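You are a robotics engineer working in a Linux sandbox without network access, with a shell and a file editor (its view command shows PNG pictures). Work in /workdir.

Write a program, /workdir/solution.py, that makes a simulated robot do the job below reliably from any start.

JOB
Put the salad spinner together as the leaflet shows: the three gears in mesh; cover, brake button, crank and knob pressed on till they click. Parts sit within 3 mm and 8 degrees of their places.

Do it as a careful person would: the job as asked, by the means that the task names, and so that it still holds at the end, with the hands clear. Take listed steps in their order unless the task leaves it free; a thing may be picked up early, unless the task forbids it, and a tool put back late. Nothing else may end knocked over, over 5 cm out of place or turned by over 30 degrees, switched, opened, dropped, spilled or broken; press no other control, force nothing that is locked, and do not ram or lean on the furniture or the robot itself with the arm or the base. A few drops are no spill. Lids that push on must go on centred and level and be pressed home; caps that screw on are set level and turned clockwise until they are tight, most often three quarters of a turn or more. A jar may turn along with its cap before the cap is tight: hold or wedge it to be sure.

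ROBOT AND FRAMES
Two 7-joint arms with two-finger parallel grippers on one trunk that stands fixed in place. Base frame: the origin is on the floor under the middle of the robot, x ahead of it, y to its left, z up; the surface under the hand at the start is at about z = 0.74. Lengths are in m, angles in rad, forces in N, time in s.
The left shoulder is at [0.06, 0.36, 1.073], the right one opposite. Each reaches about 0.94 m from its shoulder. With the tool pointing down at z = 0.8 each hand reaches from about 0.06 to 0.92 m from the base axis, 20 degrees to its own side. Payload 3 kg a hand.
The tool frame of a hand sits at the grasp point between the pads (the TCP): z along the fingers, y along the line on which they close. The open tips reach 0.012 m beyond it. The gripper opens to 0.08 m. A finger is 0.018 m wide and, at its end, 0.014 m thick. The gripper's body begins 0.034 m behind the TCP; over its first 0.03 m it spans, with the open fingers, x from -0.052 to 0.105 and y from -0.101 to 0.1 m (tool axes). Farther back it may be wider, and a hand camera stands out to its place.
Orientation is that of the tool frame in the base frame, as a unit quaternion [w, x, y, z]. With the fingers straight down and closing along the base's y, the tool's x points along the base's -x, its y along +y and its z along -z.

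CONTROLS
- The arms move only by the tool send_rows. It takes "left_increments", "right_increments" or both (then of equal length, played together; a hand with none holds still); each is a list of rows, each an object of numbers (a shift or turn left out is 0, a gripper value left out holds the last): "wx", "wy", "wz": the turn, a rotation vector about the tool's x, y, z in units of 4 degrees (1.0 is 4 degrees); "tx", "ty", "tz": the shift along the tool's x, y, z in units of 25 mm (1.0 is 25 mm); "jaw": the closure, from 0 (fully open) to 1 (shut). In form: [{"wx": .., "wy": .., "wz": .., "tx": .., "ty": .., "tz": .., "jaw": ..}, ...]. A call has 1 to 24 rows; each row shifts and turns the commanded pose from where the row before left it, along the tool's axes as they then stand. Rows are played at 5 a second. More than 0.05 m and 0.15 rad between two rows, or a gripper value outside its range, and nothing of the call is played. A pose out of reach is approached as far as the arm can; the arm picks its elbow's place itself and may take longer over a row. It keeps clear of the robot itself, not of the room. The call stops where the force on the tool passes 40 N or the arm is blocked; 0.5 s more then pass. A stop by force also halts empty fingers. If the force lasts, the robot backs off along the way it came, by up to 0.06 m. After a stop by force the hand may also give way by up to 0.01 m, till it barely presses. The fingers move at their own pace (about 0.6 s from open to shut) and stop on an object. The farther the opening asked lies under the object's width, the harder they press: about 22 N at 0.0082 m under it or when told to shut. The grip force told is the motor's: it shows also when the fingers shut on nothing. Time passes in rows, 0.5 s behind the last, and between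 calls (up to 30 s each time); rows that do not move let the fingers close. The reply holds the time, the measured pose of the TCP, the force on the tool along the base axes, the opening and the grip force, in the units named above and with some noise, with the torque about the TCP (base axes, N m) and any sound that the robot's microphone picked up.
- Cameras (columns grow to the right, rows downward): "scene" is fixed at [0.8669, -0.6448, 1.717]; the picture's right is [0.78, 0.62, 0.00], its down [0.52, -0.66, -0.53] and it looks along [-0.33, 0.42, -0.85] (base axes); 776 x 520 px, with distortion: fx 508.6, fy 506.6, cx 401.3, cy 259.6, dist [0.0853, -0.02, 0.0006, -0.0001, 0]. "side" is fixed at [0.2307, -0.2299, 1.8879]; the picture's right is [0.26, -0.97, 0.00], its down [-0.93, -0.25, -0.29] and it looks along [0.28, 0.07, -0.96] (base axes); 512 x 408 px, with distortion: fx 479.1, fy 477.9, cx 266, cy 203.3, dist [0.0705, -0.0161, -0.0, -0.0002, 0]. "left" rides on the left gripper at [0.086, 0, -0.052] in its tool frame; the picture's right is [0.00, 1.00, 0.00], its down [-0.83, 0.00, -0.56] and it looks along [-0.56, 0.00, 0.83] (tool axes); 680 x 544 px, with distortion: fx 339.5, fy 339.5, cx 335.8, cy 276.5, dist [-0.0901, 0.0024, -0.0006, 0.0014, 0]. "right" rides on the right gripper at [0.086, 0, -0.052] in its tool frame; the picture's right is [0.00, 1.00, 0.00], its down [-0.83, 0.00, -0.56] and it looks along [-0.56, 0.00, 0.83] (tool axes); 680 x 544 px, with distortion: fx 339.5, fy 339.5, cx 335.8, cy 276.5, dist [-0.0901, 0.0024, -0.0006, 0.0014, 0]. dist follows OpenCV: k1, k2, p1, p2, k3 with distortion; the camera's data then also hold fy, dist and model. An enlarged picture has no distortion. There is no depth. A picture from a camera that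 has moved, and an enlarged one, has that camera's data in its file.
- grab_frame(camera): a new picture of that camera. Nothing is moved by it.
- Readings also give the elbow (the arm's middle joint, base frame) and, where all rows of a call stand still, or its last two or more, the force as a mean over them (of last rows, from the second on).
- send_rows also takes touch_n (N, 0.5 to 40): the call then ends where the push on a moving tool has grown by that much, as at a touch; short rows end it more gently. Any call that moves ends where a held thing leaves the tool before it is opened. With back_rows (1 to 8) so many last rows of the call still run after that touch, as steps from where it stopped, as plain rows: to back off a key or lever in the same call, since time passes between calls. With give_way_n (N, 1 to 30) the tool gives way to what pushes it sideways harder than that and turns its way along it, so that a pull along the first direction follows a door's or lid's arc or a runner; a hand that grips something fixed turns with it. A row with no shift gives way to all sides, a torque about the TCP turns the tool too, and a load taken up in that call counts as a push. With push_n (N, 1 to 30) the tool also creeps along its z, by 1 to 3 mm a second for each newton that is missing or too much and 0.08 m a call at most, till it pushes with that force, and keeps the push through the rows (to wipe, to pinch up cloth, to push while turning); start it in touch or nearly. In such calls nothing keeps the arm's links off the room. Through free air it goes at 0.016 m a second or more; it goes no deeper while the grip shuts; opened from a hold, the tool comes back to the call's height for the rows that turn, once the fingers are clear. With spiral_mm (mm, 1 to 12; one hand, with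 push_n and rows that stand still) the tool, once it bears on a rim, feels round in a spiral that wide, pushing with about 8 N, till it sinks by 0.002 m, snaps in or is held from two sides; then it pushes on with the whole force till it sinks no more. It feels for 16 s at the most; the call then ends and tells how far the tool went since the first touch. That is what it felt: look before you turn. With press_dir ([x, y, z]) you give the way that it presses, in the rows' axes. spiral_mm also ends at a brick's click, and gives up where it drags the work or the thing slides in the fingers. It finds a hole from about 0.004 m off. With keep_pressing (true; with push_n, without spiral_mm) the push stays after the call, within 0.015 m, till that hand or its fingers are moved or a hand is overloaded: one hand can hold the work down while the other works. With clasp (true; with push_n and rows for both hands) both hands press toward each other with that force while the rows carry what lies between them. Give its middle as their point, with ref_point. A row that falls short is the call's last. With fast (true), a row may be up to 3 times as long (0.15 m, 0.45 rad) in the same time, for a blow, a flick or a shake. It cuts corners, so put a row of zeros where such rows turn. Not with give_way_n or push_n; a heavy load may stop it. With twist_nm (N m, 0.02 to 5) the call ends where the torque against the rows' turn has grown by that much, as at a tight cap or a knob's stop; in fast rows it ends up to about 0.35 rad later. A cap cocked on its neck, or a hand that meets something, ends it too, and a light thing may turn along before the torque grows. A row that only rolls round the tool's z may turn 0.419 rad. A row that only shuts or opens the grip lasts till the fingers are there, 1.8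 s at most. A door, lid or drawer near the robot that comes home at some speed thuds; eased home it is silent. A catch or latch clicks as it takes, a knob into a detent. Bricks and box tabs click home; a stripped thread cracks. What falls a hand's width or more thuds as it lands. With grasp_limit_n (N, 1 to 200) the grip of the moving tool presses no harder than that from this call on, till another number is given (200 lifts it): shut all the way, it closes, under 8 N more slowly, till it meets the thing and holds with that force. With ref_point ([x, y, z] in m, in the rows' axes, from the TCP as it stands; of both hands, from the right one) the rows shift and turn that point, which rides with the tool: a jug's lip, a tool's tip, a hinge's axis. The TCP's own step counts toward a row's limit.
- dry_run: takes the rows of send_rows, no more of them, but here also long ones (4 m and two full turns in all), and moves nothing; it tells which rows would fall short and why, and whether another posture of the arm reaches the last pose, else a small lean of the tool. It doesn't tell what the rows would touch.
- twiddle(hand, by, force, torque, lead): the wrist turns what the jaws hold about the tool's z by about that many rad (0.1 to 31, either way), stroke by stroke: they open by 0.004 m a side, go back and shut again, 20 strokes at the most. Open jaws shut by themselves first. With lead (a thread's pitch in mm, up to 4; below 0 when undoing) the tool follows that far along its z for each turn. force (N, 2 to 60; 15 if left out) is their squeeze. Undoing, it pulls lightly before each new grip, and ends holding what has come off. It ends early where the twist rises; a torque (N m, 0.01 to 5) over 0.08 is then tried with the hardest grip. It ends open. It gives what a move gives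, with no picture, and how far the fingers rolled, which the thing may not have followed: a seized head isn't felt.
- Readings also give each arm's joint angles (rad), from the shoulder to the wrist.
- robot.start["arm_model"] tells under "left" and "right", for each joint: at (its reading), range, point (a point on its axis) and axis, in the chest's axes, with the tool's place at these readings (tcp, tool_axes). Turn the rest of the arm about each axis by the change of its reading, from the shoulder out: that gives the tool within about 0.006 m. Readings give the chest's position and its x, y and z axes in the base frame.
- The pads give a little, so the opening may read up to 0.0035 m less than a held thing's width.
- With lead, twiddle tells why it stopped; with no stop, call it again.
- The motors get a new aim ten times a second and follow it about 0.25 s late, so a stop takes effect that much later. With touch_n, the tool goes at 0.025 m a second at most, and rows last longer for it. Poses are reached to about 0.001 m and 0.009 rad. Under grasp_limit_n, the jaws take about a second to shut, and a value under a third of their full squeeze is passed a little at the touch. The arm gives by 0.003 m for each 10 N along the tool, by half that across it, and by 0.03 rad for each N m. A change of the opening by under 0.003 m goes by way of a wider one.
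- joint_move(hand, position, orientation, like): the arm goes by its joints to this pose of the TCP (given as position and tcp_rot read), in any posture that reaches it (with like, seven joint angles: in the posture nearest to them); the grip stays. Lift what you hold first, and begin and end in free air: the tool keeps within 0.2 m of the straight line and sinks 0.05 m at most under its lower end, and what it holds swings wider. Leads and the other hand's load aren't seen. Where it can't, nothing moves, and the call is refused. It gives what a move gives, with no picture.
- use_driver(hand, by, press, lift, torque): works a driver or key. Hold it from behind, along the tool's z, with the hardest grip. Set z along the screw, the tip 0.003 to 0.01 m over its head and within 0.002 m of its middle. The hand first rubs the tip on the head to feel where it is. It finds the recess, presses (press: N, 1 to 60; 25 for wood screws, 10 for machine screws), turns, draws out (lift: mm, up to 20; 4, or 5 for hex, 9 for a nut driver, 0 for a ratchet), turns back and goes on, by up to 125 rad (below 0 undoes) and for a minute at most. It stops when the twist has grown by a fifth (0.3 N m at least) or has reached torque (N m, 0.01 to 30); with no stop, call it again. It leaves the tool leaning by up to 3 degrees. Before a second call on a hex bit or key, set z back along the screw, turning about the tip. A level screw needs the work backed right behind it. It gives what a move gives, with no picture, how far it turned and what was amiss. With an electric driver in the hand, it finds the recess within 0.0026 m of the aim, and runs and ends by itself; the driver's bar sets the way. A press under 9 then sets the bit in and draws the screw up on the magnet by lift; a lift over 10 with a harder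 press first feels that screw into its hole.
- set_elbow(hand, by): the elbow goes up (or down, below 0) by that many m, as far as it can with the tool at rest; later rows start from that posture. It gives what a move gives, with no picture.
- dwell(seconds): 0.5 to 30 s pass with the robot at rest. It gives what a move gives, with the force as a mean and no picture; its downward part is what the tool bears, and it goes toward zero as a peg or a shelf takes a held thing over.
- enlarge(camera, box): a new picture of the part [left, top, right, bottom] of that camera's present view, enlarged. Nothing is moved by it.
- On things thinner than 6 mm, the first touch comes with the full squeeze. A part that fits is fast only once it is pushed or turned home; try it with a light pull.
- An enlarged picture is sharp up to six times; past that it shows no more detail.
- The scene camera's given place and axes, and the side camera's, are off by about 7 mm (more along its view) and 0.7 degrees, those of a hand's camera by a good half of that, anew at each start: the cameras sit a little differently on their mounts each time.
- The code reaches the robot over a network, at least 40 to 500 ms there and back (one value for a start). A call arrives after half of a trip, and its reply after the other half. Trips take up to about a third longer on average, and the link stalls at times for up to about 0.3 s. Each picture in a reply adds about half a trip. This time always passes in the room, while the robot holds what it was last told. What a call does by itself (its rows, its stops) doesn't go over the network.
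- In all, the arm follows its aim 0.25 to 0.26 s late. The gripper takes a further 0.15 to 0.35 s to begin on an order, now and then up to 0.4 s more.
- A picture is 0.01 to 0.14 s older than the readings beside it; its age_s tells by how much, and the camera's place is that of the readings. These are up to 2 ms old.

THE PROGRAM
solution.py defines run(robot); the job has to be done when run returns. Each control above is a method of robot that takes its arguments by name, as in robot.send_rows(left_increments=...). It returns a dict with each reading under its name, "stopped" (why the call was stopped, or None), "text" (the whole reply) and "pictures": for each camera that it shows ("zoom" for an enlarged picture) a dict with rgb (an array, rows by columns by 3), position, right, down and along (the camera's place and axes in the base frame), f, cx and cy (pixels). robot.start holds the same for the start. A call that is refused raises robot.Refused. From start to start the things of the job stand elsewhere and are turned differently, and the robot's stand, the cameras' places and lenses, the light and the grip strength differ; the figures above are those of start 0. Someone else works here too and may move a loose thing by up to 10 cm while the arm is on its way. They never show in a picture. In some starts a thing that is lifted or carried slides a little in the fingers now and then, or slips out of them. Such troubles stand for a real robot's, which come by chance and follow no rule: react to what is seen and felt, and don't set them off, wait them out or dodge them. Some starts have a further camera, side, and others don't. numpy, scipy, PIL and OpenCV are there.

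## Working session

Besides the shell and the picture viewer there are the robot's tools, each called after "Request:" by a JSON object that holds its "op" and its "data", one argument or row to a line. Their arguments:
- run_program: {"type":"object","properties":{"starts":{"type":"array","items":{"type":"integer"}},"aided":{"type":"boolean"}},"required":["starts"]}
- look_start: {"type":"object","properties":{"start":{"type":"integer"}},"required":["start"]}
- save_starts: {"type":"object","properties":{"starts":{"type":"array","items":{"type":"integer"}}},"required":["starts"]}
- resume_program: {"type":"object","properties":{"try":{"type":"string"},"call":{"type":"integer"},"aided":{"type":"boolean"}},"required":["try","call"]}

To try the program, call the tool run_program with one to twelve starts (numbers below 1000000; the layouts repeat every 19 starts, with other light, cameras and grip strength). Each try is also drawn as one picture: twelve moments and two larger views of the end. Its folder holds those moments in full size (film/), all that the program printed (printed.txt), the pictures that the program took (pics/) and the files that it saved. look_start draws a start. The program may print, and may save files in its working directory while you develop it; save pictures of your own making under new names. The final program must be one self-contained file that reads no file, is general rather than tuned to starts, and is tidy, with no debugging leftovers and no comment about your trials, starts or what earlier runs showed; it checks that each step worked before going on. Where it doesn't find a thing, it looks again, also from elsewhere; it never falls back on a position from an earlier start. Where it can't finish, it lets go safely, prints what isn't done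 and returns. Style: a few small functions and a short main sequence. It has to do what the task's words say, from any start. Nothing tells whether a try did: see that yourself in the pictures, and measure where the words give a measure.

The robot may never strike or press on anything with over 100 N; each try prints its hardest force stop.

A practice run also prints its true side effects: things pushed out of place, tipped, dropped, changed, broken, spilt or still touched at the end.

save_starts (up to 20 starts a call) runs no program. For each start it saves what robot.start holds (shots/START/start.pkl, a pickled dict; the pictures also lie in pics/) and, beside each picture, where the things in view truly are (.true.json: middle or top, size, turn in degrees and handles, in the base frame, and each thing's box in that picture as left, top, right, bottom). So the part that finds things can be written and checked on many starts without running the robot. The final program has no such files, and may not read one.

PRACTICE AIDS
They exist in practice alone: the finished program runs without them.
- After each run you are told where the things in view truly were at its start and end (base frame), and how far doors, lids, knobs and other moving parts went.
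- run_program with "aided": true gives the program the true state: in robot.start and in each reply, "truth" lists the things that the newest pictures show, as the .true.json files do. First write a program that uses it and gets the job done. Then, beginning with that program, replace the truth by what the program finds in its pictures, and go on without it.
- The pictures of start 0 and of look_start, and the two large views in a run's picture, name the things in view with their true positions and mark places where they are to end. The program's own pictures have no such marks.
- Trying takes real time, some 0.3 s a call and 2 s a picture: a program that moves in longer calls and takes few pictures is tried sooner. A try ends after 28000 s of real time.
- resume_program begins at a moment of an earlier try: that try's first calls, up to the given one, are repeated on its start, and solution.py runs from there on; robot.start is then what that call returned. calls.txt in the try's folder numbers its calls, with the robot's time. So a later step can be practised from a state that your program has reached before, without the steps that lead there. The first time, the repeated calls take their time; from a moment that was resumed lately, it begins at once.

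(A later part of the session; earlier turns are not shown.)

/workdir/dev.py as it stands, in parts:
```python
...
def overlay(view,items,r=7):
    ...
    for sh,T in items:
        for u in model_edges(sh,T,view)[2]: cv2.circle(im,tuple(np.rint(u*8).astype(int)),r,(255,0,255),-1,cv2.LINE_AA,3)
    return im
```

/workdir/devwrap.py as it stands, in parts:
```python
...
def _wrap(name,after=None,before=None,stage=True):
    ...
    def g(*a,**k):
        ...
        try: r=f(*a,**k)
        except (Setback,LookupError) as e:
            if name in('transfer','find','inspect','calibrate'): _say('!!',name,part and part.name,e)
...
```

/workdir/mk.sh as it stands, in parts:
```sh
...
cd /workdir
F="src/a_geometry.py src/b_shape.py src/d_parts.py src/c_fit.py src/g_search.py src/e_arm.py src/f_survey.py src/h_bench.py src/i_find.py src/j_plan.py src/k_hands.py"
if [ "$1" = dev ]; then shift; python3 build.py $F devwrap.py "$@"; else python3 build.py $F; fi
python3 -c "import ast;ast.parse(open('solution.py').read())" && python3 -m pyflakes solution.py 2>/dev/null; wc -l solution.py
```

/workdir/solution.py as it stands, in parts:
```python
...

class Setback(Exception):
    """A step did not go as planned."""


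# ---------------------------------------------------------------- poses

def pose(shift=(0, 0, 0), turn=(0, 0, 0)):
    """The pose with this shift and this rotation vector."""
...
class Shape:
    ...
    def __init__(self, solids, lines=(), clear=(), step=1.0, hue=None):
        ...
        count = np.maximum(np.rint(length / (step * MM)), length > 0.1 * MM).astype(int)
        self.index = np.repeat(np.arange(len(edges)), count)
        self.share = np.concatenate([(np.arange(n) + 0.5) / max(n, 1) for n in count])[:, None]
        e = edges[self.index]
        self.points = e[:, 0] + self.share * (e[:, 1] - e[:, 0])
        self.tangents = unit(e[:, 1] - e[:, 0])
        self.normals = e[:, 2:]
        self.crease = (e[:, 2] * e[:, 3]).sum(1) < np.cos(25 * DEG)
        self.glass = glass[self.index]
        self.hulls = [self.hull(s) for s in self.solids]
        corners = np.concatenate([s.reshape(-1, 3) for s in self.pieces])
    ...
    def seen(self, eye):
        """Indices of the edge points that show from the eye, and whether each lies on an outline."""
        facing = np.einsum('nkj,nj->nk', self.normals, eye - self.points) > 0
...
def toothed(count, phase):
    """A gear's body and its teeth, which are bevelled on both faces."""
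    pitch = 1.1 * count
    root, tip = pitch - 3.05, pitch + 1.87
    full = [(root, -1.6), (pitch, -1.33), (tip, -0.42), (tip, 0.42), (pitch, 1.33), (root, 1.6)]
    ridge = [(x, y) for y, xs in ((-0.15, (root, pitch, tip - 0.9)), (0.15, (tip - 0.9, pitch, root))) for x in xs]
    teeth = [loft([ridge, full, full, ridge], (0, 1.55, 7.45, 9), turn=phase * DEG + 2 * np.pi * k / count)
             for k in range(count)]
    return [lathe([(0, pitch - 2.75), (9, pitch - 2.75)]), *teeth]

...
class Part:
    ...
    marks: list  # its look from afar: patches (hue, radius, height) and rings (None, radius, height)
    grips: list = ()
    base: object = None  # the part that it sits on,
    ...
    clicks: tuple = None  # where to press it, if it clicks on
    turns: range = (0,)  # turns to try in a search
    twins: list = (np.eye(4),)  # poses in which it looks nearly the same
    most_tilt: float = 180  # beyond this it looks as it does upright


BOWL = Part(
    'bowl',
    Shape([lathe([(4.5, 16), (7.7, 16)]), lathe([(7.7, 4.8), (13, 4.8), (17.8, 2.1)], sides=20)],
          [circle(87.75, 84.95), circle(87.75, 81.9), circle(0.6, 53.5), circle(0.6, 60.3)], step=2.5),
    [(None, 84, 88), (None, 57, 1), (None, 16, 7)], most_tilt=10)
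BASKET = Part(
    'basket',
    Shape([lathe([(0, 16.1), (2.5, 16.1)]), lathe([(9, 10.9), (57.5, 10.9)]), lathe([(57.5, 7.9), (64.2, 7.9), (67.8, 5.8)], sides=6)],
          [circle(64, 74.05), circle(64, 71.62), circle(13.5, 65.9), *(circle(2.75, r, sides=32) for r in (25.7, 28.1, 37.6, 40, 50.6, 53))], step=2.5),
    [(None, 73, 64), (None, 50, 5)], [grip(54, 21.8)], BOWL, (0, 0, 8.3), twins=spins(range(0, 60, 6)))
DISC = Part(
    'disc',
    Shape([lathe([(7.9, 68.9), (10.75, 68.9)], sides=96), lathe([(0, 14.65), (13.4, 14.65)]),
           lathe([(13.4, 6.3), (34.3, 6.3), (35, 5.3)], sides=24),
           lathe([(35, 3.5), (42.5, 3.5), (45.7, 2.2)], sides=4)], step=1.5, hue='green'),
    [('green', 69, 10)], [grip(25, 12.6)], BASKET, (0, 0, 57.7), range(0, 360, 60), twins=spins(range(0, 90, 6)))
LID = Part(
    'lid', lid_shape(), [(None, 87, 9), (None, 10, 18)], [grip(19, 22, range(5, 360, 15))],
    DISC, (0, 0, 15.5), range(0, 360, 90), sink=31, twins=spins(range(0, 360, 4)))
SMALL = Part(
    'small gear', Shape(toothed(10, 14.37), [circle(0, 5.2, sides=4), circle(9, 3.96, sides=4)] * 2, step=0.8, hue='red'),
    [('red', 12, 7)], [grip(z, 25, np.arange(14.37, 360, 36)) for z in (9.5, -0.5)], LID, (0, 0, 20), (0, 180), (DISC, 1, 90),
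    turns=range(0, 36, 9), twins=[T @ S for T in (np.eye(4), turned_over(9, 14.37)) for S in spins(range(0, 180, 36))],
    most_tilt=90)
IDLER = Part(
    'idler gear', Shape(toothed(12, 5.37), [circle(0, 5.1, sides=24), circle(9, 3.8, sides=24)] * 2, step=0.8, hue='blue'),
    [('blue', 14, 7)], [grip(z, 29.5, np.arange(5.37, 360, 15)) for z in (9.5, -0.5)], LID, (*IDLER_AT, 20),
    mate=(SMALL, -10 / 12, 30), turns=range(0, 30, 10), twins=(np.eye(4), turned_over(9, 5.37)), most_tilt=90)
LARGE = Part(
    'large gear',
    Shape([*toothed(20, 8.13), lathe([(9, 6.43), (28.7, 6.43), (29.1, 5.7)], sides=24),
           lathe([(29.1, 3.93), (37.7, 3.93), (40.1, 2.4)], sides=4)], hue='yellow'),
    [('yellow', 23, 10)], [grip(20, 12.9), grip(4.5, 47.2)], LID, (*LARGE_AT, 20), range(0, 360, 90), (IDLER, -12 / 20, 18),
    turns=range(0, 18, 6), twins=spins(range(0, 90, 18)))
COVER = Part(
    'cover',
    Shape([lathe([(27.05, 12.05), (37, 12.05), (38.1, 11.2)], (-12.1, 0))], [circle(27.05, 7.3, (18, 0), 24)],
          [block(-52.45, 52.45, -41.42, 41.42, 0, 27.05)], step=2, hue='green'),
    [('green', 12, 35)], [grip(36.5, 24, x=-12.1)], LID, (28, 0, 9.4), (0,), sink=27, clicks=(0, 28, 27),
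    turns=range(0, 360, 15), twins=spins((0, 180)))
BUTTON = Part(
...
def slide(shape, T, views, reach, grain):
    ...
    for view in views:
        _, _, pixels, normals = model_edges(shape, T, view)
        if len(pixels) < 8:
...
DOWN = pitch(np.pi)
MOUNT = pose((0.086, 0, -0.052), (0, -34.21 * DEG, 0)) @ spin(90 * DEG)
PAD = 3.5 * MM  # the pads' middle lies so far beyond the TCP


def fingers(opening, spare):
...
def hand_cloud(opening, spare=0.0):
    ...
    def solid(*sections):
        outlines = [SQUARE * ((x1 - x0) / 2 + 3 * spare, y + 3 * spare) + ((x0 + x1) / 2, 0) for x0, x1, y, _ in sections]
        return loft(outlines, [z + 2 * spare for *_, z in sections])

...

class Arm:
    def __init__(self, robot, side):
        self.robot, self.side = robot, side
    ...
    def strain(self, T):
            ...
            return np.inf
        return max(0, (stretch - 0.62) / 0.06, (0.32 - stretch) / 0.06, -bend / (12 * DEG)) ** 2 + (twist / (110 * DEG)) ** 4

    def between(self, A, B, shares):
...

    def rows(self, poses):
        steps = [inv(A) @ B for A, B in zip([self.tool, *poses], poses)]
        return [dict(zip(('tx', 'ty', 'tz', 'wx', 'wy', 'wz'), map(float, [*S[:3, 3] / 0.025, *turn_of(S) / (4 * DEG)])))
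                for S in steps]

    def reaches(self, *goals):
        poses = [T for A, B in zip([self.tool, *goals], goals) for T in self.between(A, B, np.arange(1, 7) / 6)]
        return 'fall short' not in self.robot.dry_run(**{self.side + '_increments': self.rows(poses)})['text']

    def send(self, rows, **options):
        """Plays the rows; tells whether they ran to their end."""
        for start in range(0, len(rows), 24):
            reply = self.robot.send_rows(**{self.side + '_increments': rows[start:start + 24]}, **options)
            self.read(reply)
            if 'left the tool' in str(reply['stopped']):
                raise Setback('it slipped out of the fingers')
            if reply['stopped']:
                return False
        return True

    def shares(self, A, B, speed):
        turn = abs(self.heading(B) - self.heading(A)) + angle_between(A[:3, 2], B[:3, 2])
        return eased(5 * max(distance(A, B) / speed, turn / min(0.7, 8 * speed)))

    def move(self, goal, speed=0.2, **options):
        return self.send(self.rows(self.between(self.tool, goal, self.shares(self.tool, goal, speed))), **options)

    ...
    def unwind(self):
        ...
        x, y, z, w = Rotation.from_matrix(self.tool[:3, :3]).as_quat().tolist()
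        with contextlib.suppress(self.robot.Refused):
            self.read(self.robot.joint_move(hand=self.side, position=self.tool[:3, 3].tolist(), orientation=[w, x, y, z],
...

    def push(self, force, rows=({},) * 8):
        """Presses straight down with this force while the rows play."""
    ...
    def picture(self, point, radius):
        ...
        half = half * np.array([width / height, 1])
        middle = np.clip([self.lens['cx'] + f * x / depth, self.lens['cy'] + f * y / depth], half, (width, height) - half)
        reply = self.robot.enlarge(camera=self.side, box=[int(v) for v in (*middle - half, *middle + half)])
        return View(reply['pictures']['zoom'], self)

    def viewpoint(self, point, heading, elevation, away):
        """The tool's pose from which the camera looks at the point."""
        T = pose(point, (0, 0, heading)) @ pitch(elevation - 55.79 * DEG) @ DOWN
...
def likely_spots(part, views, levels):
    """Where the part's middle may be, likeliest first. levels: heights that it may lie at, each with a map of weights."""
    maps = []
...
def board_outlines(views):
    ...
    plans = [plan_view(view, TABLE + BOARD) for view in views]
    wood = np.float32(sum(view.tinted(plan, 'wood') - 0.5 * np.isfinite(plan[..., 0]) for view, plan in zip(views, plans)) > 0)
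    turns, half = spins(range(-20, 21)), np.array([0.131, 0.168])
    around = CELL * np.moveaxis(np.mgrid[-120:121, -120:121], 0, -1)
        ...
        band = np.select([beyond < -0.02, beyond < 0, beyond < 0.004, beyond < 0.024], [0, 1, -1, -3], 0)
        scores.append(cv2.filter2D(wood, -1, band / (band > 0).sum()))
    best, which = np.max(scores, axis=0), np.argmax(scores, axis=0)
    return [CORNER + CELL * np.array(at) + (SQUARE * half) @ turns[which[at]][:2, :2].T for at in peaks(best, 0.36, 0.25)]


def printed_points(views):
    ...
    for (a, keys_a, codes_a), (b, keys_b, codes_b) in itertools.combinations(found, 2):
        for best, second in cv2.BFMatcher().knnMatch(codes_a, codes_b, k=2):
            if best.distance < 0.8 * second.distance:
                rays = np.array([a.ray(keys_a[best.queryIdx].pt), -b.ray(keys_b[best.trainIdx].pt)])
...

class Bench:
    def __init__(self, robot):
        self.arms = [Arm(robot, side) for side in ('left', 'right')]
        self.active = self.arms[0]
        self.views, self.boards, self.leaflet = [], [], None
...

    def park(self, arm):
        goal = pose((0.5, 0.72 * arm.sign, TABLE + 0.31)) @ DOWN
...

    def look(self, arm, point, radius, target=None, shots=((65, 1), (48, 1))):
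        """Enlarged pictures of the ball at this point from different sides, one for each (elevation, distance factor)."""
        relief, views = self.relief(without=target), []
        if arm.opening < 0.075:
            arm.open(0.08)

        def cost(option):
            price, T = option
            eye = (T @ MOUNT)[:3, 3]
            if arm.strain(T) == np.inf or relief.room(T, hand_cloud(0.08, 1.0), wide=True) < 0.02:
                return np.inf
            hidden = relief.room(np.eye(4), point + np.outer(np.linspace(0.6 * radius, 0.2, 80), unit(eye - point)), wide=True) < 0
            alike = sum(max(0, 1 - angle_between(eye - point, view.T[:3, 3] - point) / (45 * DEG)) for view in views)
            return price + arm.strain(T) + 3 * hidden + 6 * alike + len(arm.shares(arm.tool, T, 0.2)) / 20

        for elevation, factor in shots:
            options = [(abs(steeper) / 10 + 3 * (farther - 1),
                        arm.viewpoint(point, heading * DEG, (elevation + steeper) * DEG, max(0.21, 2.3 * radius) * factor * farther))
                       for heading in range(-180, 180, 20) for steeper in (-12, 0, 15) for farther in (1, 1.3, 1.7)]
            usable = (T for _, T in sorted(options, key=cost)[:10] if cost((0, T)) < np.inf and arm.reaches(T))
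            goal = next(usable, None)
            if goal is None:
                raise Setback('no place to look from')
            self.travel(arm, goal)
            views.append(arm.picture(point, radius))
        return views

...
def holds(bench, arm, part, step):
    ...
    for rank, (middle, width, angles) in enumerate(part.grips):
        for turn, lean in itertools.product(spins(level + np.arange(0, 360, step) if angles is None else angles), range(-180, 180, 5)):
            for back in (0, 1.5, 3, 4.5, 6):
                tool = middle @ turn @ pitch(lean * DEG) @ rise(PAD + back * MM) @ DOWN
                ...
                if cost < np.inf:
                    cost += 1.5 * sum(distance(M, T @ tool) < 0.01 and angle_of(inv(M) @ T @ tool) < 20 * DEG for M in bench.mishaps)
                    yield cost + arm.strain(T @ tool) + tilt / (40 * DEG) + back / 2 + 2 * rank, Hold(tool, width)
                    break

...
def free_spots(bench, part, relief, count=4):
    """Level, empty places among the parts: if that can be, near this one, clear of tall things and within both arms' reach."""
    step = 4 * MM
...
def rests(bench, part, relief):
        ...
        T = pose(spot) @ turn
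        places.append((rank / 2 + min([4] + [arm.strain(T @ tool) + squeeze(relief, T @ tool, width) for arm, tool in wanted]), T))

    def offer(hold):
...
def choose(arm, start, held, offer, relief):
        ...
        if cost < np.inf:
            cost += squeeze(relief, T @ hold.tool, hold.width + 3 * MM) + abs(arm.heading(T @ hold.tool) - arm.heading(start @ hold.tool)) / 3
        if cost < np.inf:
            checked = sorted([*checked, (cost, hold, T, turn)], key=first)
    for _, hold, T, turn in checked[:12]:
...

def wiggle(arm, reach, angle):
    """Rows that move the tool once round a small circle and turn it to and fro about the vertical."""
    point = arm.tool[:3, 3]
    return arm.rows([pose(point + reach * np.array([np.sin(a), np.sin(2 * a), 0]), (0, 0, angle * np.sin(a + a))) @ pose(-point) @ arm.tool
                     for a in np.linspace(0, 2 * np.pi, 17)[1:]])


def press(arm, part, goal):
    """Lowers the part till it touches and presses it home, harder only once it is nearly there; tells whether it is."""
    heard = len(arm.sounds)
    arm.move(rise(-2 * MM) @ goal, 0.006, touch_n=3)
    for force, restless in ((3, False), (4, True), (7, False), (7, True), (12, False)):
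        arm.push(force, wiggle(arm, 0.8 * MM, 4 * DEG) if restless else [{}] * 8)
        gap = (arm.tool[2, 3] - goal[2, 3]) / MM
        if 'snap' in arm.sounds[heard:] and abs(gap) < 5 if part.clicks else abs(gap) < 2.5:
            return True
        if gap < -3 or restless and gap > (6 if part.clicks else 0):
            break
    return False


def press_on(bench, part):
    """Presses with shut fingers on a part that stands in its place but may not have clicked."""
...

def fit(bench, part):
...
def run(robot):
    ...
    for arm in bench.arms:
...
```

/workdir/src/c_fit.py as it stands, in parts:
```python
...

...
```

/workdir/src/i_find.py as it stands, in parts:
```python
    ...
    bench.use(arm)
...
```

```bash
cd /workdir && python3 - <<'E'
from ed import *
# ---- geometry
sub('a_geometry','''class Setback(Exception):
    """A step did not go as planned."""
''','''class Setback(Exception):
    """A step did not go as planned; it can be tried again."""


class Stuck(Exception):
    """The job cannot go on."""
''')
# ---- parts
between('d_parts',"BOWL = Part(","STEPS = ",'''BOWL = Part(
    'bowl',
    Shape([lathe([(4.5, 16), (7.7, 16)]), lathe([(7.7, 4.8), (13, 4.8), (17.8, 2.1)], sides=20)],
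          [circle(87.75, 84.95), circle(87.75, 81.9), circle(0.6, 53.5), circle(0.6, 60.3)], step=2.5),
    marks=[(None, 84, 88), (None, 57, 1), (None, 16, 7)], most_tilt=10)
BASKET = Part(
    'basket',
    Shape([lathe([(0, 16.1), (2.5, 16.1)]), lathe([(9, 10.9), (57.5, 10.9)]),
           lathe([(57.5, 7.9), (64.2, 7.9), (67.8, 5.8)], sides=6)],
          [circle(64, 74.05), circle(64, 71.62), circle(13.5, 65.9),
           *(circle(2.75, r, sides=32) for r in (25.7, 28.1, 37.6, 40, 50.6, 53))], step=2.5),
    marks=[(None, 73, 64), (None, 50, 5)], twins=spins(range(0, 60, 6)),
    grips=[grip(54, 21.8)], base=BOWL, seat=(0, 0, 8.3))
DISC = Part(
    'disc',
    Shape([lathe([(7.9, 68.9), (10.75, 68.9)], sides=96), lathe([(0, 14.65), (13.4, 14.65)]),
           lathe([(13.4, 6.3), (34.3, 6.3), (35, 5.3)], sides=24),
           lathe([(35, 3.5), (42.5, 3.5), (45.7, 2.2)], sides=4)], step=1.5, hue='green'),
    marks=[('green', 69, 10)], twins=spins(range(0, 90, 6)),
    grips=[grip(25, 12.6)], base=BASKET, seat=(0, 0, 57.7), fits=range(0, 360, 60))
LID = Part(
    'lid', lid_shape(),
    marks=[(None, 87, 9), (None, 10, 18)], twins=spins(range(0, 360, 4)),
    grips=[grip(19, 22, range(5, 360, 15))], base=DISC, seat=(0, 0, 15.5), fits=range(0, 360, 90), sink=31)
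SMALL = Part(
    'small gear',
    Shape(toothed(10, 14.37), [circle(0, 5.2, sides=4), circle(9, 3.96, sides=4)] * 2, step=0.8, hue='red'),
    marks=[('red', 12, 7)], turns=range(0, 36, 9), most_tilt=90,
    twins=[T @ S for T in (np.eye(4), turned_over(9, 14.37)) for S in spins(range(0, 180, 36))],
    grips=[grip(z, 25, np.arange(14.37, 360, 36)) for z in (9.5, -0.5)],
    base=LID, seat=(0, 0, 20), fits=(0, 180), mate=(DISC, 1, 90))
IDLER = Part(
    'idler gear',
    Shape(toothed(12, 5.37), [circle(0, 5.1, sides=24), circle(9, 3.8, sides=24)] * 2, step=0.8, hue='blue'),
    marks=[('blue', 14, 7)], turns=range(0, 30, 10), most_tilt=90, twins=(np.eye(4), turned_over(9, 5.37)),
    grips=[grip(z, 29.5, np.arange(5.37, 360, 15)) for z in (9.5, -0.5)],
    base=LID, seat=(*IDLER_AT, 20), mate=(SMALL, -10 / 12, 30))
LARGE = Part(
    'large gear',
    Shape([*toothed(20, 8.13), lathe([(9, 6.43), (28.7, 6.43), (29.1, 5.7)], sides=24),
           lathe([(29.1, 3.93), (37.7, 3.93), (40.1, 2.4)], sides=4)], hue='yellow'),
    marks=[('yellow', 23, 10)], turns=range(0, 18, 6), twins=spins(range(0, 90, 18)),
    grips=[grip(20, 12.9), grip(4.5, 47.2)],
    base=LID, seat=(*LARGE_AT, 20), fits=range(0, 360, 90), mate=(IDLER, -12 / 20, 18))
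COVER = Part(
    'cover',
    Shape([lathe([(27.05, 12.05), (37, 12.05), (38.1, 11.2)], (-12.1, 0))], [circle(27.05, 7.3, (18, 0), 24)],
          clear=[block(-52.45, 52.45, -41.42, 41.42, 0, 27.05)], step=2, hue='green'),
    marks=[('green', 12, 35)], turns=range(0, 360, 15), twins=spins((0, 180)),
    grips=[grip(36.5, 24, x=-12.1)], base=LID, seat=(28, 0, 9.4), fits=(0,), sink=27, clicks=(0, 28, 27))
BUTTON = Part(
    'brake button',
    Shape([lathe([(0, 4.05), (1.5, 4.8), (8.36, 4.8)], sides=24), lathe([(8.36, 10.85), (20, 10.85), (22.1, 8.8)])],
          step=0.8, hue='red'),
    marks=[('red', 12, 16)], twins=(np.eye(4), turned_over(30.46)),
    grips=[grip(17.5, 21.7), grip(11, 22, (0, 180), roll=90)],
    base=LID, seat=(*SOCKET_AT, 9.5), sink=9, clicks=(0, 0, 22))
CRANK = Part(
    'crank',
    Shape([lathe([(0, 11), (12.8, 11)]), block(0, 36, -7.5, 7.5, 0, 7.4), lathe([(0, 9), (8.26, 9)], (36, 0), 32),
           lathe([(8.26, 3.9), (23.8, 3.9), (25.85, 2.1)], (36, 0), 20)],
          [circle(z, 4.34, sides=4) for z in (0, 12.8)], hue='green'),
    marks=[('green', 18, 8)], turns=range(0, 360, 15), twins=spins(range(0, 360, 3)),
    grips=[grip(9.5, 22, (-15, 0, 15, 165, 180, 195)), grip(19, 7.8, x=36), grip(6.4, 12.8, (0, 180), roll=90)],
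    base=LARGE, seat=(0, 0, 29.1), fits=range(0, 360, 90), clicks=(0, 0, 13))
KNOB = Part(
    'knob',
    Shape([lathe([(0, 10), (3.7, 12), (24.9, 12), (27.7, 9.4)])],
          [circle(0, 4.2, sides=24), circle(19.3, 12, sides=40)], step=0.8),
    marks=[(None, 13, 18)], twins=(np.eye(4), turned_over(27.7)),
    grips=[grip(16, 24), grip(13.85, 27.7, (0, 180), roll=90)],
    base=CRANK, seat=(36, 0, 8.26), sink=18, clicks=(0, 0, 28))

''')
between('d_parts',"    grips: list = ()","BOWL = Part(",'''    turns: range = (0,)  # turns to try in a search
    twins: list = (np.eye(4),)  # poses in which it looks nearly the same
    most_tilt: float = 180  # the largest tilt to try in a search
    grips: list = ()
    base: object = None  # the part that it sits on,
    seat: tuple = (0, 0, 0)  # where on it,
    fits: range = range(0, 360, 30)  # and with which turns
    mate: tuple = None  # the part that sets its turn: (part, ratio of their turns, step at which that repeats)
    sink: float = 12  # how far it slides on
    clicks: tuple = None  # where to press it, if it clicks on


''')
sub('d_parts','''    pitch = 1.1 * count
    root, tip = pitch - 3.05, pitch + 1.87
    full = [(root, -1.6), (pitch, -1.33), (tip, -0.42), (tip, 0.42), (pitch, 1.33), (root, 1.6)]
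    ridge = [(x, y) for y, xs in ((-0.15, (root, pitch, tip - 0.9)), (0.15, (tip - 0.9, pitch, root))) for x in xs]
''','''    radius = 1.1 * count
    root, tip = radius - 3.05, radius + 1.87
    full = [(root, -1.6), (radius, -1.33), (tip, -0.42), (tip, 0.42), (radius, 1.33), (root, 1.6)]
    ridge = [(min(x, tip - 0.9), np.sign(y) * 0.15) for x, y in full]
''')
sub('d_parts',"lathe([(0, pitch - 2.75), (9, pitch - 2.75)])","lathe([(0, radius - 2.75), (9, radius - 2.75)])")
# ---- shape
between('b_shape',"        self.index = np.repeat","        self.hulls =",'''        index = np.repeat(np.arange(len(edges)), count)
        share = np.concatenate([(np.arange(n) + 0.5) / max(n, 1) for n in count])[:, None]
        e = edges[index]
        self.points = e[:, 0] + share * (e[:, 1] - e[:, 0])
        self.tangents = unit(e[:, 1] - e[:, 0])
        self.normals = e[:, 2:]
        self.crease = (e[:, 2] * e[:, 3]).sum(1) < np.cos(25 * DEG)
        self.glass = glass[index]
''')
between('b_shape','''        """Indices of the edge points that show''',None,'''        """Indices of the edge points that show from the eye: those on outlines and on creases."""
        facing = np.einsum('nkj,nj->nk', self.normals, eye - self.points) > 0
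        shown = np.flatnonzero((facing[:, 0] != facing[:, 1]) | self.crease & (facing[:, 0] | self.glass))
        return shown[~self.hides(self.points[shown], eye)]
''')
# ---- fit
sub('c_fit','''    """The shape's visible edge points: indices, places, pixels and normals in the picture."""
    index, _ = shape.seen''','''    """The shape's visible edge points: their places, pixels and normals in the picture."""
    index = shape.seen''')
sub('c_fit',"return index[keep], points[keep],","return points[keep],")
sub('c_fit',"    _, points, pixels, normals = model_edges","    points, pixels, normals = model_edges")
sub('c_fit',"        _, _, pixels, normals = model_edges","        _, pixels, normals = model_edges") if '_, _, pixels' in open('src/c_fit.py').read() else sub('g_search',"        _, _, pixels, normals = model_edges","        _, pixels, normals = model_edges")
sub('c_fit',"""    window = cv2.warpAffine(view.field(cell, shape.hue), np.c_[np.eye(2), steps - low], tuple(int(n) for n in size + 2 * steps))
""","""    window = cv2.warpAffine(view.field(cell, shape.hue), np.c_[np.eye(2), steps - low], (size + 2 * steps).tolist())
""")
sub('dev.py',"model_edges(sh,T,view)[2]","model_edges(sh,T,view)[1]")
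# ---- arm
sub('e_arm','''        outlines = [SQUARE * ((x1 - x0) / 2 + 3 * spare, y + 3 * spare) + ((x0 + x1) / 2, 0) for x0, x1, y, _ in sections]
''','''        outlines = [SQUARE * (np.array([(x1 - x0) / 2, y]) + 3 * spare) + ((x0 + x1) / 2, 0)
                    for x0, x1, y, _ in sections]
''')
sub('e_arm','''        return max(0, (stretch - 0.62) / 0.06, (0.32 - stretch) / 0.06, -bend / (12 * DEG)) ** 2 + (twist / (110 * DEG)) ** 4
''','''        nearest_limit = max(0, (stretch - 0.62) / 0.06, (0.32 - stretch) / 0.06, -bend / (12 * DEG))
        return nearest_limit ** 2 + (twist / (110 * DEG)) ** 4
''')
between('e_arm',"    def rows(self","    def shares(",'''    def rows(self, poses):
        steps = [inv(A) @ B for A, B in zip([self.tool, *poses], poses)]
        return [dict(zip(ROW, np.r_[S[:3, 3] / 0.025, turn_of(S) / (4 * DEG)].tolist())) for S in steps]

    def call(self, control, **arguments):
        try:
            return getattr(self.robot, control)(**arguments)
        except self.robot.Refused as refusal:
            raise Setback(f'{control} was refused: {refusal}') from refusal

    def reaches(self, *goals):
        poses = [T for A, B in zip([self.tool, *goals], goals) for T in self.between(A, B, np.arange(1, 7) / 6)]
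        return 'fall short' not in self.call('dry_run', **{self.side + '_increments': self.rows(poses)})['text']

    def send(self, rows, **options):
        """Plays the rows; tells whether they ran to their end."""
        for start in range(0, len(rows), 24):
            reply = self.call('send_rows', **{self.side + '_increments': rows[start:start + 24]}, **options)
            self.read(reply)
            if 'left the tool' in str(reply['stopped']):
                raise Setback('it slipped out of the fingers')
            if reply['stopped']:
                return False
        return True

''')
between('e_arm',"        with contextlib.suppress(self.robot.Refused):","    def push(",'''        with contextlib.suppress(Setback):
            self.read(self.call('joint_move', hand=self.side, position=self.tool[:3, 3].tolist(),
                                orientation=[w, x, y, z], like=[-0.5, 0.2, -0.2, 2.0, 0.0, 1.0, -0.7]))

''')
sub('e_arm',"def push(self, force, rows=({},) * 8):","def push(self, force, rows=STILL):")
sub('e_arm',"PAD = 3.5 * MM  # the pads' middle lies so far beyond the TCP\n","PAD = 3.5 * MM  # the pads' middle lies so far beyond the TCP\nROW, STILL = ('tx', 'ty', 'tz', 'wx', 'wy', 'wz'), ({},) * 8\n")
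sub('e_arm',"MOUNT = pose((0.086, 0, -0.052), (0, -34.21 * DEG, 0)) @ spin(90 * DEG)\n","MOUNT = pose((0.086, 0, -0.052), (0, -34.21 * DEG, 0)) @ spin(90 * DEG)  # the camera in the tool frame\n")
between('e_arm',"        middle = np.clip([self.lens","        return View(",'''        middle = self.lens['cx'] + f * x / depth, self.lens['cy'] + f * y / depth
        middle = np.clip(middle, half, (width, height) - half)
        reply = self.call('enlarge', camera=self.side, box=[int(v) for v in (*middle - half, *middle + half)])
''')
# ---- survey
sub('f_survey','''    """Where the part's middle may be, likeliest first. levels: heights that it may lie at, each with a map of weights."""''',
 '''    """Where the part's middle may be, likeliest first. levels: heights it may lie at, each with a map of weights."""''')
sub('f_survey','''    wood = np.float32(sum(view.tinted(plan, 'wood') - 0.5 * np.isfinite(plan[..., 0]) for view, plan in zip(views, plans)) > 0)
''','''    votes = sum(view.tinted(plan, 'wood') - 0.5 * np.isfinite(plan[..., 0]) for view, plan in zip(views, plans))
''')
sub('f_survey',"cv2.filter2D(wood, -1,","cv2.filter2D(np.float32(votes > 0), -1,")
sub('f_survey','''    return [CORNER + CELL * np.array(at) + (SQUARE * half) @ turns[which[at]][:2, :2].T for at in peaks(best, 0.36, 0.25)]''',
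'''    return [CORNER + CELL * np.array(at) + (SQUARE * half) @ turns[which[at]][:2, :2].T
            for at in peaks(best, 0.36, 0.25)]''')
sub('f_survey','''        for best, second in cv2.BFMatcher().knnMatch(codes_a, codes_b, k=2):
            if best.distance < 0.8 * second.distance:''','''        for best, rival in cv2.BFMatcher().knnMatch(codes_a, codes_b, k=2):
            if best.distance < 0.8 * rival.distance:''')
# ---- bench
between('h_bench',"    def look(self",None,'''    def look(self, arm, point, radius, target=None, shots=((65, 1), (48, 1))):
        """Enlarged pictures of the ball at this point from different sides, one for each (elevation, distance)."""
        relief, views = self.relief(without=target), []
        if arm.opening < 0.075:
            arm.open(0.08)

        def cost(T):
            if arm.strain(T) == np.inf or relief.room(T, hand_cloud(0.08, 1.0), wide=True) < 0.02:
                return np.inf
            sight = unit((T @ MOUNT)[:3, 3] - point)
            hidden = relief.room(pose(point), np.outer(np.linspace(0.6 * radius, 0.2, 80), sight), wide=True) < 0
            alike = sum(max(0, 1 - angle_between(sight, view.T[:3, 3] - point) / (45 * DEG)) for view in views)
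            return arm.strain(T) + 3 * hidden + 6 * alike + len(arm.shares(arm.tool, T, 0.2)) / 20

        for elevation, factor in shots:
            options, away = [], max(0.21, 2.3 * radius) * factor
            for heading, steeper, farther in itertools.product(range(-180, 180, 20), (-12, 0, 15), (1, 1.3, 1.7)):
                T = viewpoint(point, heading * DEG, (elevation + steeper) * DEG, away * farther)
                options.append((cost(T) + abs(steeper) / 10 + 3 * (farther - 1), T))
            goal = next((T for price, T in sorted(options, key=first)[:10] if price < np.inf and arm.reaches(T)), None)
            if goal is None:
                raise Setback('there is no place to look from')
            self.travel(arm, goal)
            views.append(arm.picture(point, radius))
        return views
''')
between('e_arm',"\n    def viewpoint(self",None,'')
sub('e_arm',"class Arm:\n",'''def viewpoint(point, heading, elevation, away):
    """The tool's pose from which its camera looks at the point."""
    T = pose(point, (0, 0, heading)) @ pitch(elevation - 55.79 * DEG) @ DOWN
    return T @ pose(-apply(MOUNT, (0, 0, away)))


class Arm:
    """One arm: its latest readings, its reach and its moves."""

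''')
sub('h_bench',"class Bench:\n",'''class Bench:
    """The arms, and all that has been seen on the table."""

''')
sub('i_find',"goal = arm.viewpoint(","goal = viewpoint(")
# ---- find
sub('i_find','''    """Finds how the camera sits on the hand, from pictures of a large flat part taken with different tilts of the tool."""
    bench.use(arm)
''','''    """Finds how the camera sits on the hand, from pictures of a large flat part at different tilts of the tool."""
    bench.use(arm)
    shots = (70, 1.6), (88, 1), (35, 1.1), (80, 1.1), (38, 1.1)
''')
sub('i_find',"part, ((70, 1.6), (88, 1), (35, 1.1), (80, 1.1), (38, 1.1)))","part, shots)")
sub('i_find','''    return np.linalg.norm(shift[:2]) < (2.5 if LID in bench.stack else 4) and abs(shift[2]) < 2.5 and tilt_of(T) < 6 * DEG''',
'''    play = 2.5 if LID in bench.stack else 4
    return np.linalg.norm(shift[:2]) < play and abs(shift[2]) < 2.5 and tilt_of(T) < 6 * DEG''')
s=open('src/i_find.py').read().replace('LookupError','Stuck'); open('src/i_find.py','w').write(s)
# ---- plan
sub('j_plan','''        for turn, lean in itertools.product(spins(level + np.arange(0, 360, step) if angles is None else angles), range(-180, 180, 5)):
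''','''        turns = spins(level + np.arange(0, 360, step) if angles is None else angles)
        for turn, lean in itertools.product(turns, range(-180, 180, 5)):
''')
sub('j_plan','''                    cost += 1.5 * sum(distance(M, T @ tool) < 0.01 and angle_of(inv(M) @ T @ tool) < 20 * DEG for M in bench.mishaps)
                    yield cost + arm.strain(T @ tool) + tilt / (40 * DEG) + back / 2 + 2 * rank, Hold(tool, width)
''','''                    cost += arm.strain(T @ tool) + 1.5 * bench.mishaps_at(T @ tool)
                    yield cost + tilt / (40 * DEG) + back / 2 + 2 * rank, Hold(tool, width)
''')
sub('h_bench',"    def park(self, arm):",'''    def mishaps_at(self, T):
        return sum(distance(M, T) < 0.01 and angle_of(inv(M) @ T) < 20 * DEG for M in self.mishaps)

    def park(self, arm):''')
sub('j_plan','''    """Level, empty places among the parts: if that can be, near this one, clear of tall things and within both arms' reach."""''',
'''    """Level, empty places among the parts; best near this one, clear of tall things and in both arms' reach."""''')
sub('j_plan','''        places.append((rank / 2 + min([4] + [arm.strain(T @ tool) + squeeze(relief, T @ tool, width) for arm, tool in wanted]), T))
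''','''        next_holds = [arm.strain(T @ tool) + squeeze(relief, T @ tool, width) for arm, tool in wanted]
        places.append((rank / 2 + min([4, *next_holds]), T))
''')
sub('j_plan','''            cost += squeeze(relief, T @ hold.tool, hold.width + 3 * MM) + abs(arm.heading(T @ hold.tool) - arm.heading(start @ hold.tool)) / 3
''','''            cost += squeeze(relief, T @ hold.tool, hold.width + 3 * MM)
            cost += abs(arm.heading(T @ hold.tool) - arm.heading(start @ hold.tool)) / 3
''')
# ---- hands
between('k_hands',"def wiggle","def press(",'''def wiggle(arm, reach, angle):
    """Rows that move the tool once along a small figure of eight and turn it to and fro about the vertical."""
    point = arm.tool[:3, 3]
    sways = [(np.sin(a), np.sin(2 * a)) for a in np.linspace(0, 2 * np.pi, 17)[1:]]
    return arm.rows([pose(point + (reach * u, reach * v, 0)) @ spin(angle * v) @ pose(-point) @ arm.tool
                     for u, v in sways])


''')
between('k_hands',"    heard = len(arm.sounds)","def press_on",'''    heard = len(arm.sounds)
    arm.move(rise(-2 * MM) @ goal, 0.006, touch_n=3)
    for force, restless in ((3, False), (4, True), (7, False), (7, True), (12, False)):
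        arm.push(force, wiggle(arm, 0.8 * MM, 4 * DEG) if restless else STILL)
        gap = (arm.tool[2, 3] - goal[2, 3]) / MM
        home = ('snap' in arm.sounds[heard:] and abs(gap) < 5) if part.clicks else abs(gap) < 2.5
        if home or gap < -3 or restless and gap > (6 if part.clicks else 0):
            break
    return home


''')
between('k_hands',"def fit(bench",None,'''# ---------------------------------------------------------------- the job

def take_stock(bench):
    """Charts the table, calibrates the hand cameras and finds the parts; the bowl once more at the end."""
    survey(bench)
    chart(bench)
    for arm in bench.arms:
        calibrate(bench, arm)
    chart(bench)
    find(bench, BOWL)
    for part in (DISC, LID, BASKET, LARGE, IDLER, BUTTON, SMALL, COVER, CRANK, KNOB):
        if part not in bench.poses:
            with contextlib.suppress(Setback, Stuck):  # it is looked for again when its turn comes
                find(bench, part)
    find(bench, BOWL)


def fit(bench, part):
    """Puts the part in its place and sees that it sits there; tries again after setbacks."""
    for attempt in range(13):
        try:
            if attempt:
                inspect(bench, part)
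            if part not in bench.poses:
                find(bench, part)
            if distance(bench.poses[part], seat_of(bench, part, 0)) > 0.04 or not part.clicks:
                bench.clicked.discard(part)
            if in_place(bench, part) and (part in bench.clicked or not part.clicks):
                bench.stack.append(part)
                return
            if in_place(bench, part) or part in bench.clicked:
                press_on(bench, part)
            else:
                transfer(bench, part)
        except Setback as setback:
            print(f'{part.name}: {setback}')
    raise Stuck(f'the {part.name} would not go into its place')


def secure(bench):
    """Presses the parts that click on once more if one was heard to come loose."""
    if any('pop' in arm.sounds for arm in bench.arms):
        for part in (COVER, BUTTON, CRANK, KNOB):
            press_on(bench, part)


def run(robot):
    bench = Bench(robot)
    try:
        take_stock(bench)
        for part in STEPS:
            fit(bench, part)
        secure(bench)
        print('The salad spinner is put together.')
    except (Setback, Stuck) as trouble:
        missing = [part.name for part in STEPS if part not in bench.stack]
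        print(f'Stopped because {trouble}. Not fitted: {", ".join(missing) or "nothing"}.')
    for arm in bench.arms:
        with contextlib.suppress(Setback):
            bench.park(arm)
''')
sub('devwrap.py',"except (Setback,LookupError) as e:","except (Setback,Stuck) as e:")
E
awk 'length>120{print FILENAME":"FNR": "$0}' src/*.py; ./mk.sh dev; grep -n "\.index\b\|\.share\b\|viewpoint" solution.py; python3 fake.py 1 14 2>&1 | tail -4
```

```text
1536 solution.py
612:def viewpoint(point, heading, elevation, away):
942:                T = viewpoint(point, heading * DEG, (elevation + steeper) * DEG, away * farther)
960:            goal = viewpoint((x + heading / 600, y * arm.sign, TABLE + 0.43), turn, elevation * DEG, 0)
1: bas:l0/0 dis:l0/0 lid:r0/0 sma:l0/0 idl:l0/0 lar:l0/0 cov:r0/0 bra:r0/0 cra:l0/0 kno:r0/0 162 s 21
14: bas:l0/-0 dis:r0/0 lid:r0/0 sma:r0/0 idl:r0/0 lar:r0/0 cov:r0/0 bra:r10/4 cra:r0/0 kno:r0/0 143 s 20
```

```bash
cd /workdir && cat > exp6.py <<'E'
# ---- experiment: forced slips in the real sequence
_rng=[None]; _dropped=set(); _tr=Bench.travel; _send=Arm.send
def _travel(s,arm,goal,load=None):
    if _rng[0] is None: _rng[0]=np.random.default_rng(int(abs(_D['robot'].start['pictures']['scene']['position'][0]*1e6)))
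    st=_D['stage'][-1]; arm._slip=None
    if load is not None and st.startswith('insert') and st not in _dropped:
        _dropped.add(st)
        if _rng[0].random()<0.35: arm._slip=_rng[0].uniform(.2,1)
    return _tr(s,arm,goal,load)
def _sendx(s,rows,**k):
    u=getattr(s,'_slip',None)
    if u is None: return _send(s,rows,**k)
    s._slip=None; n=max(3,int(u*len(rows))); rows=[dict(r) for r in rows[:n]]
    rows[-2]['jaw']=float(max(0,1-(s.opening+.012)/.08))
    _say('FORCED SLIP',_D['stage'][-1],'u %.2f'%u)
    _send(s,rows); _send(s,[{}]*4); _say('   at',s.tool[:3,3]*1000,'bowl',_D['bench'].hints[BOWL]*1000); s.open(0)
    raise Setback('it slipped out of the fingers (forced)')
Bench.travel=_travel; Arm.send=_sendx
E
./mk.sh dev exp6.py; cat > t32.py <<'E'
exec(open('dev.py').read())
R=Run(runs(12)[0]); vs=[R.view(e['i']) for e in R.A if e['tag']=='find idler gear' and e['call']=='enlarge'][:2]
T,q=search(IDLER,vs,np.array(R.truth['idler gear']['centre'])); print(S(T),q,R.truth['idler gear']['centre'])
print(leaflet_pose(R.views('survey')[:6]))
E
python3 t32.py
```

```text
1556 solution.py
[688.54 439.45 755.95] yaw 18.5 tilt 0.32 0.4050202849074979 [0.691, 0.441, 0.757]
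[[ 0.98 -0.17  0.    0.89]
 [ 0.17  0.98  0.   -0.07]
 [ 0.    0.    1.    0.74]
 [ 0.    0.    0.    1.  ]]
```

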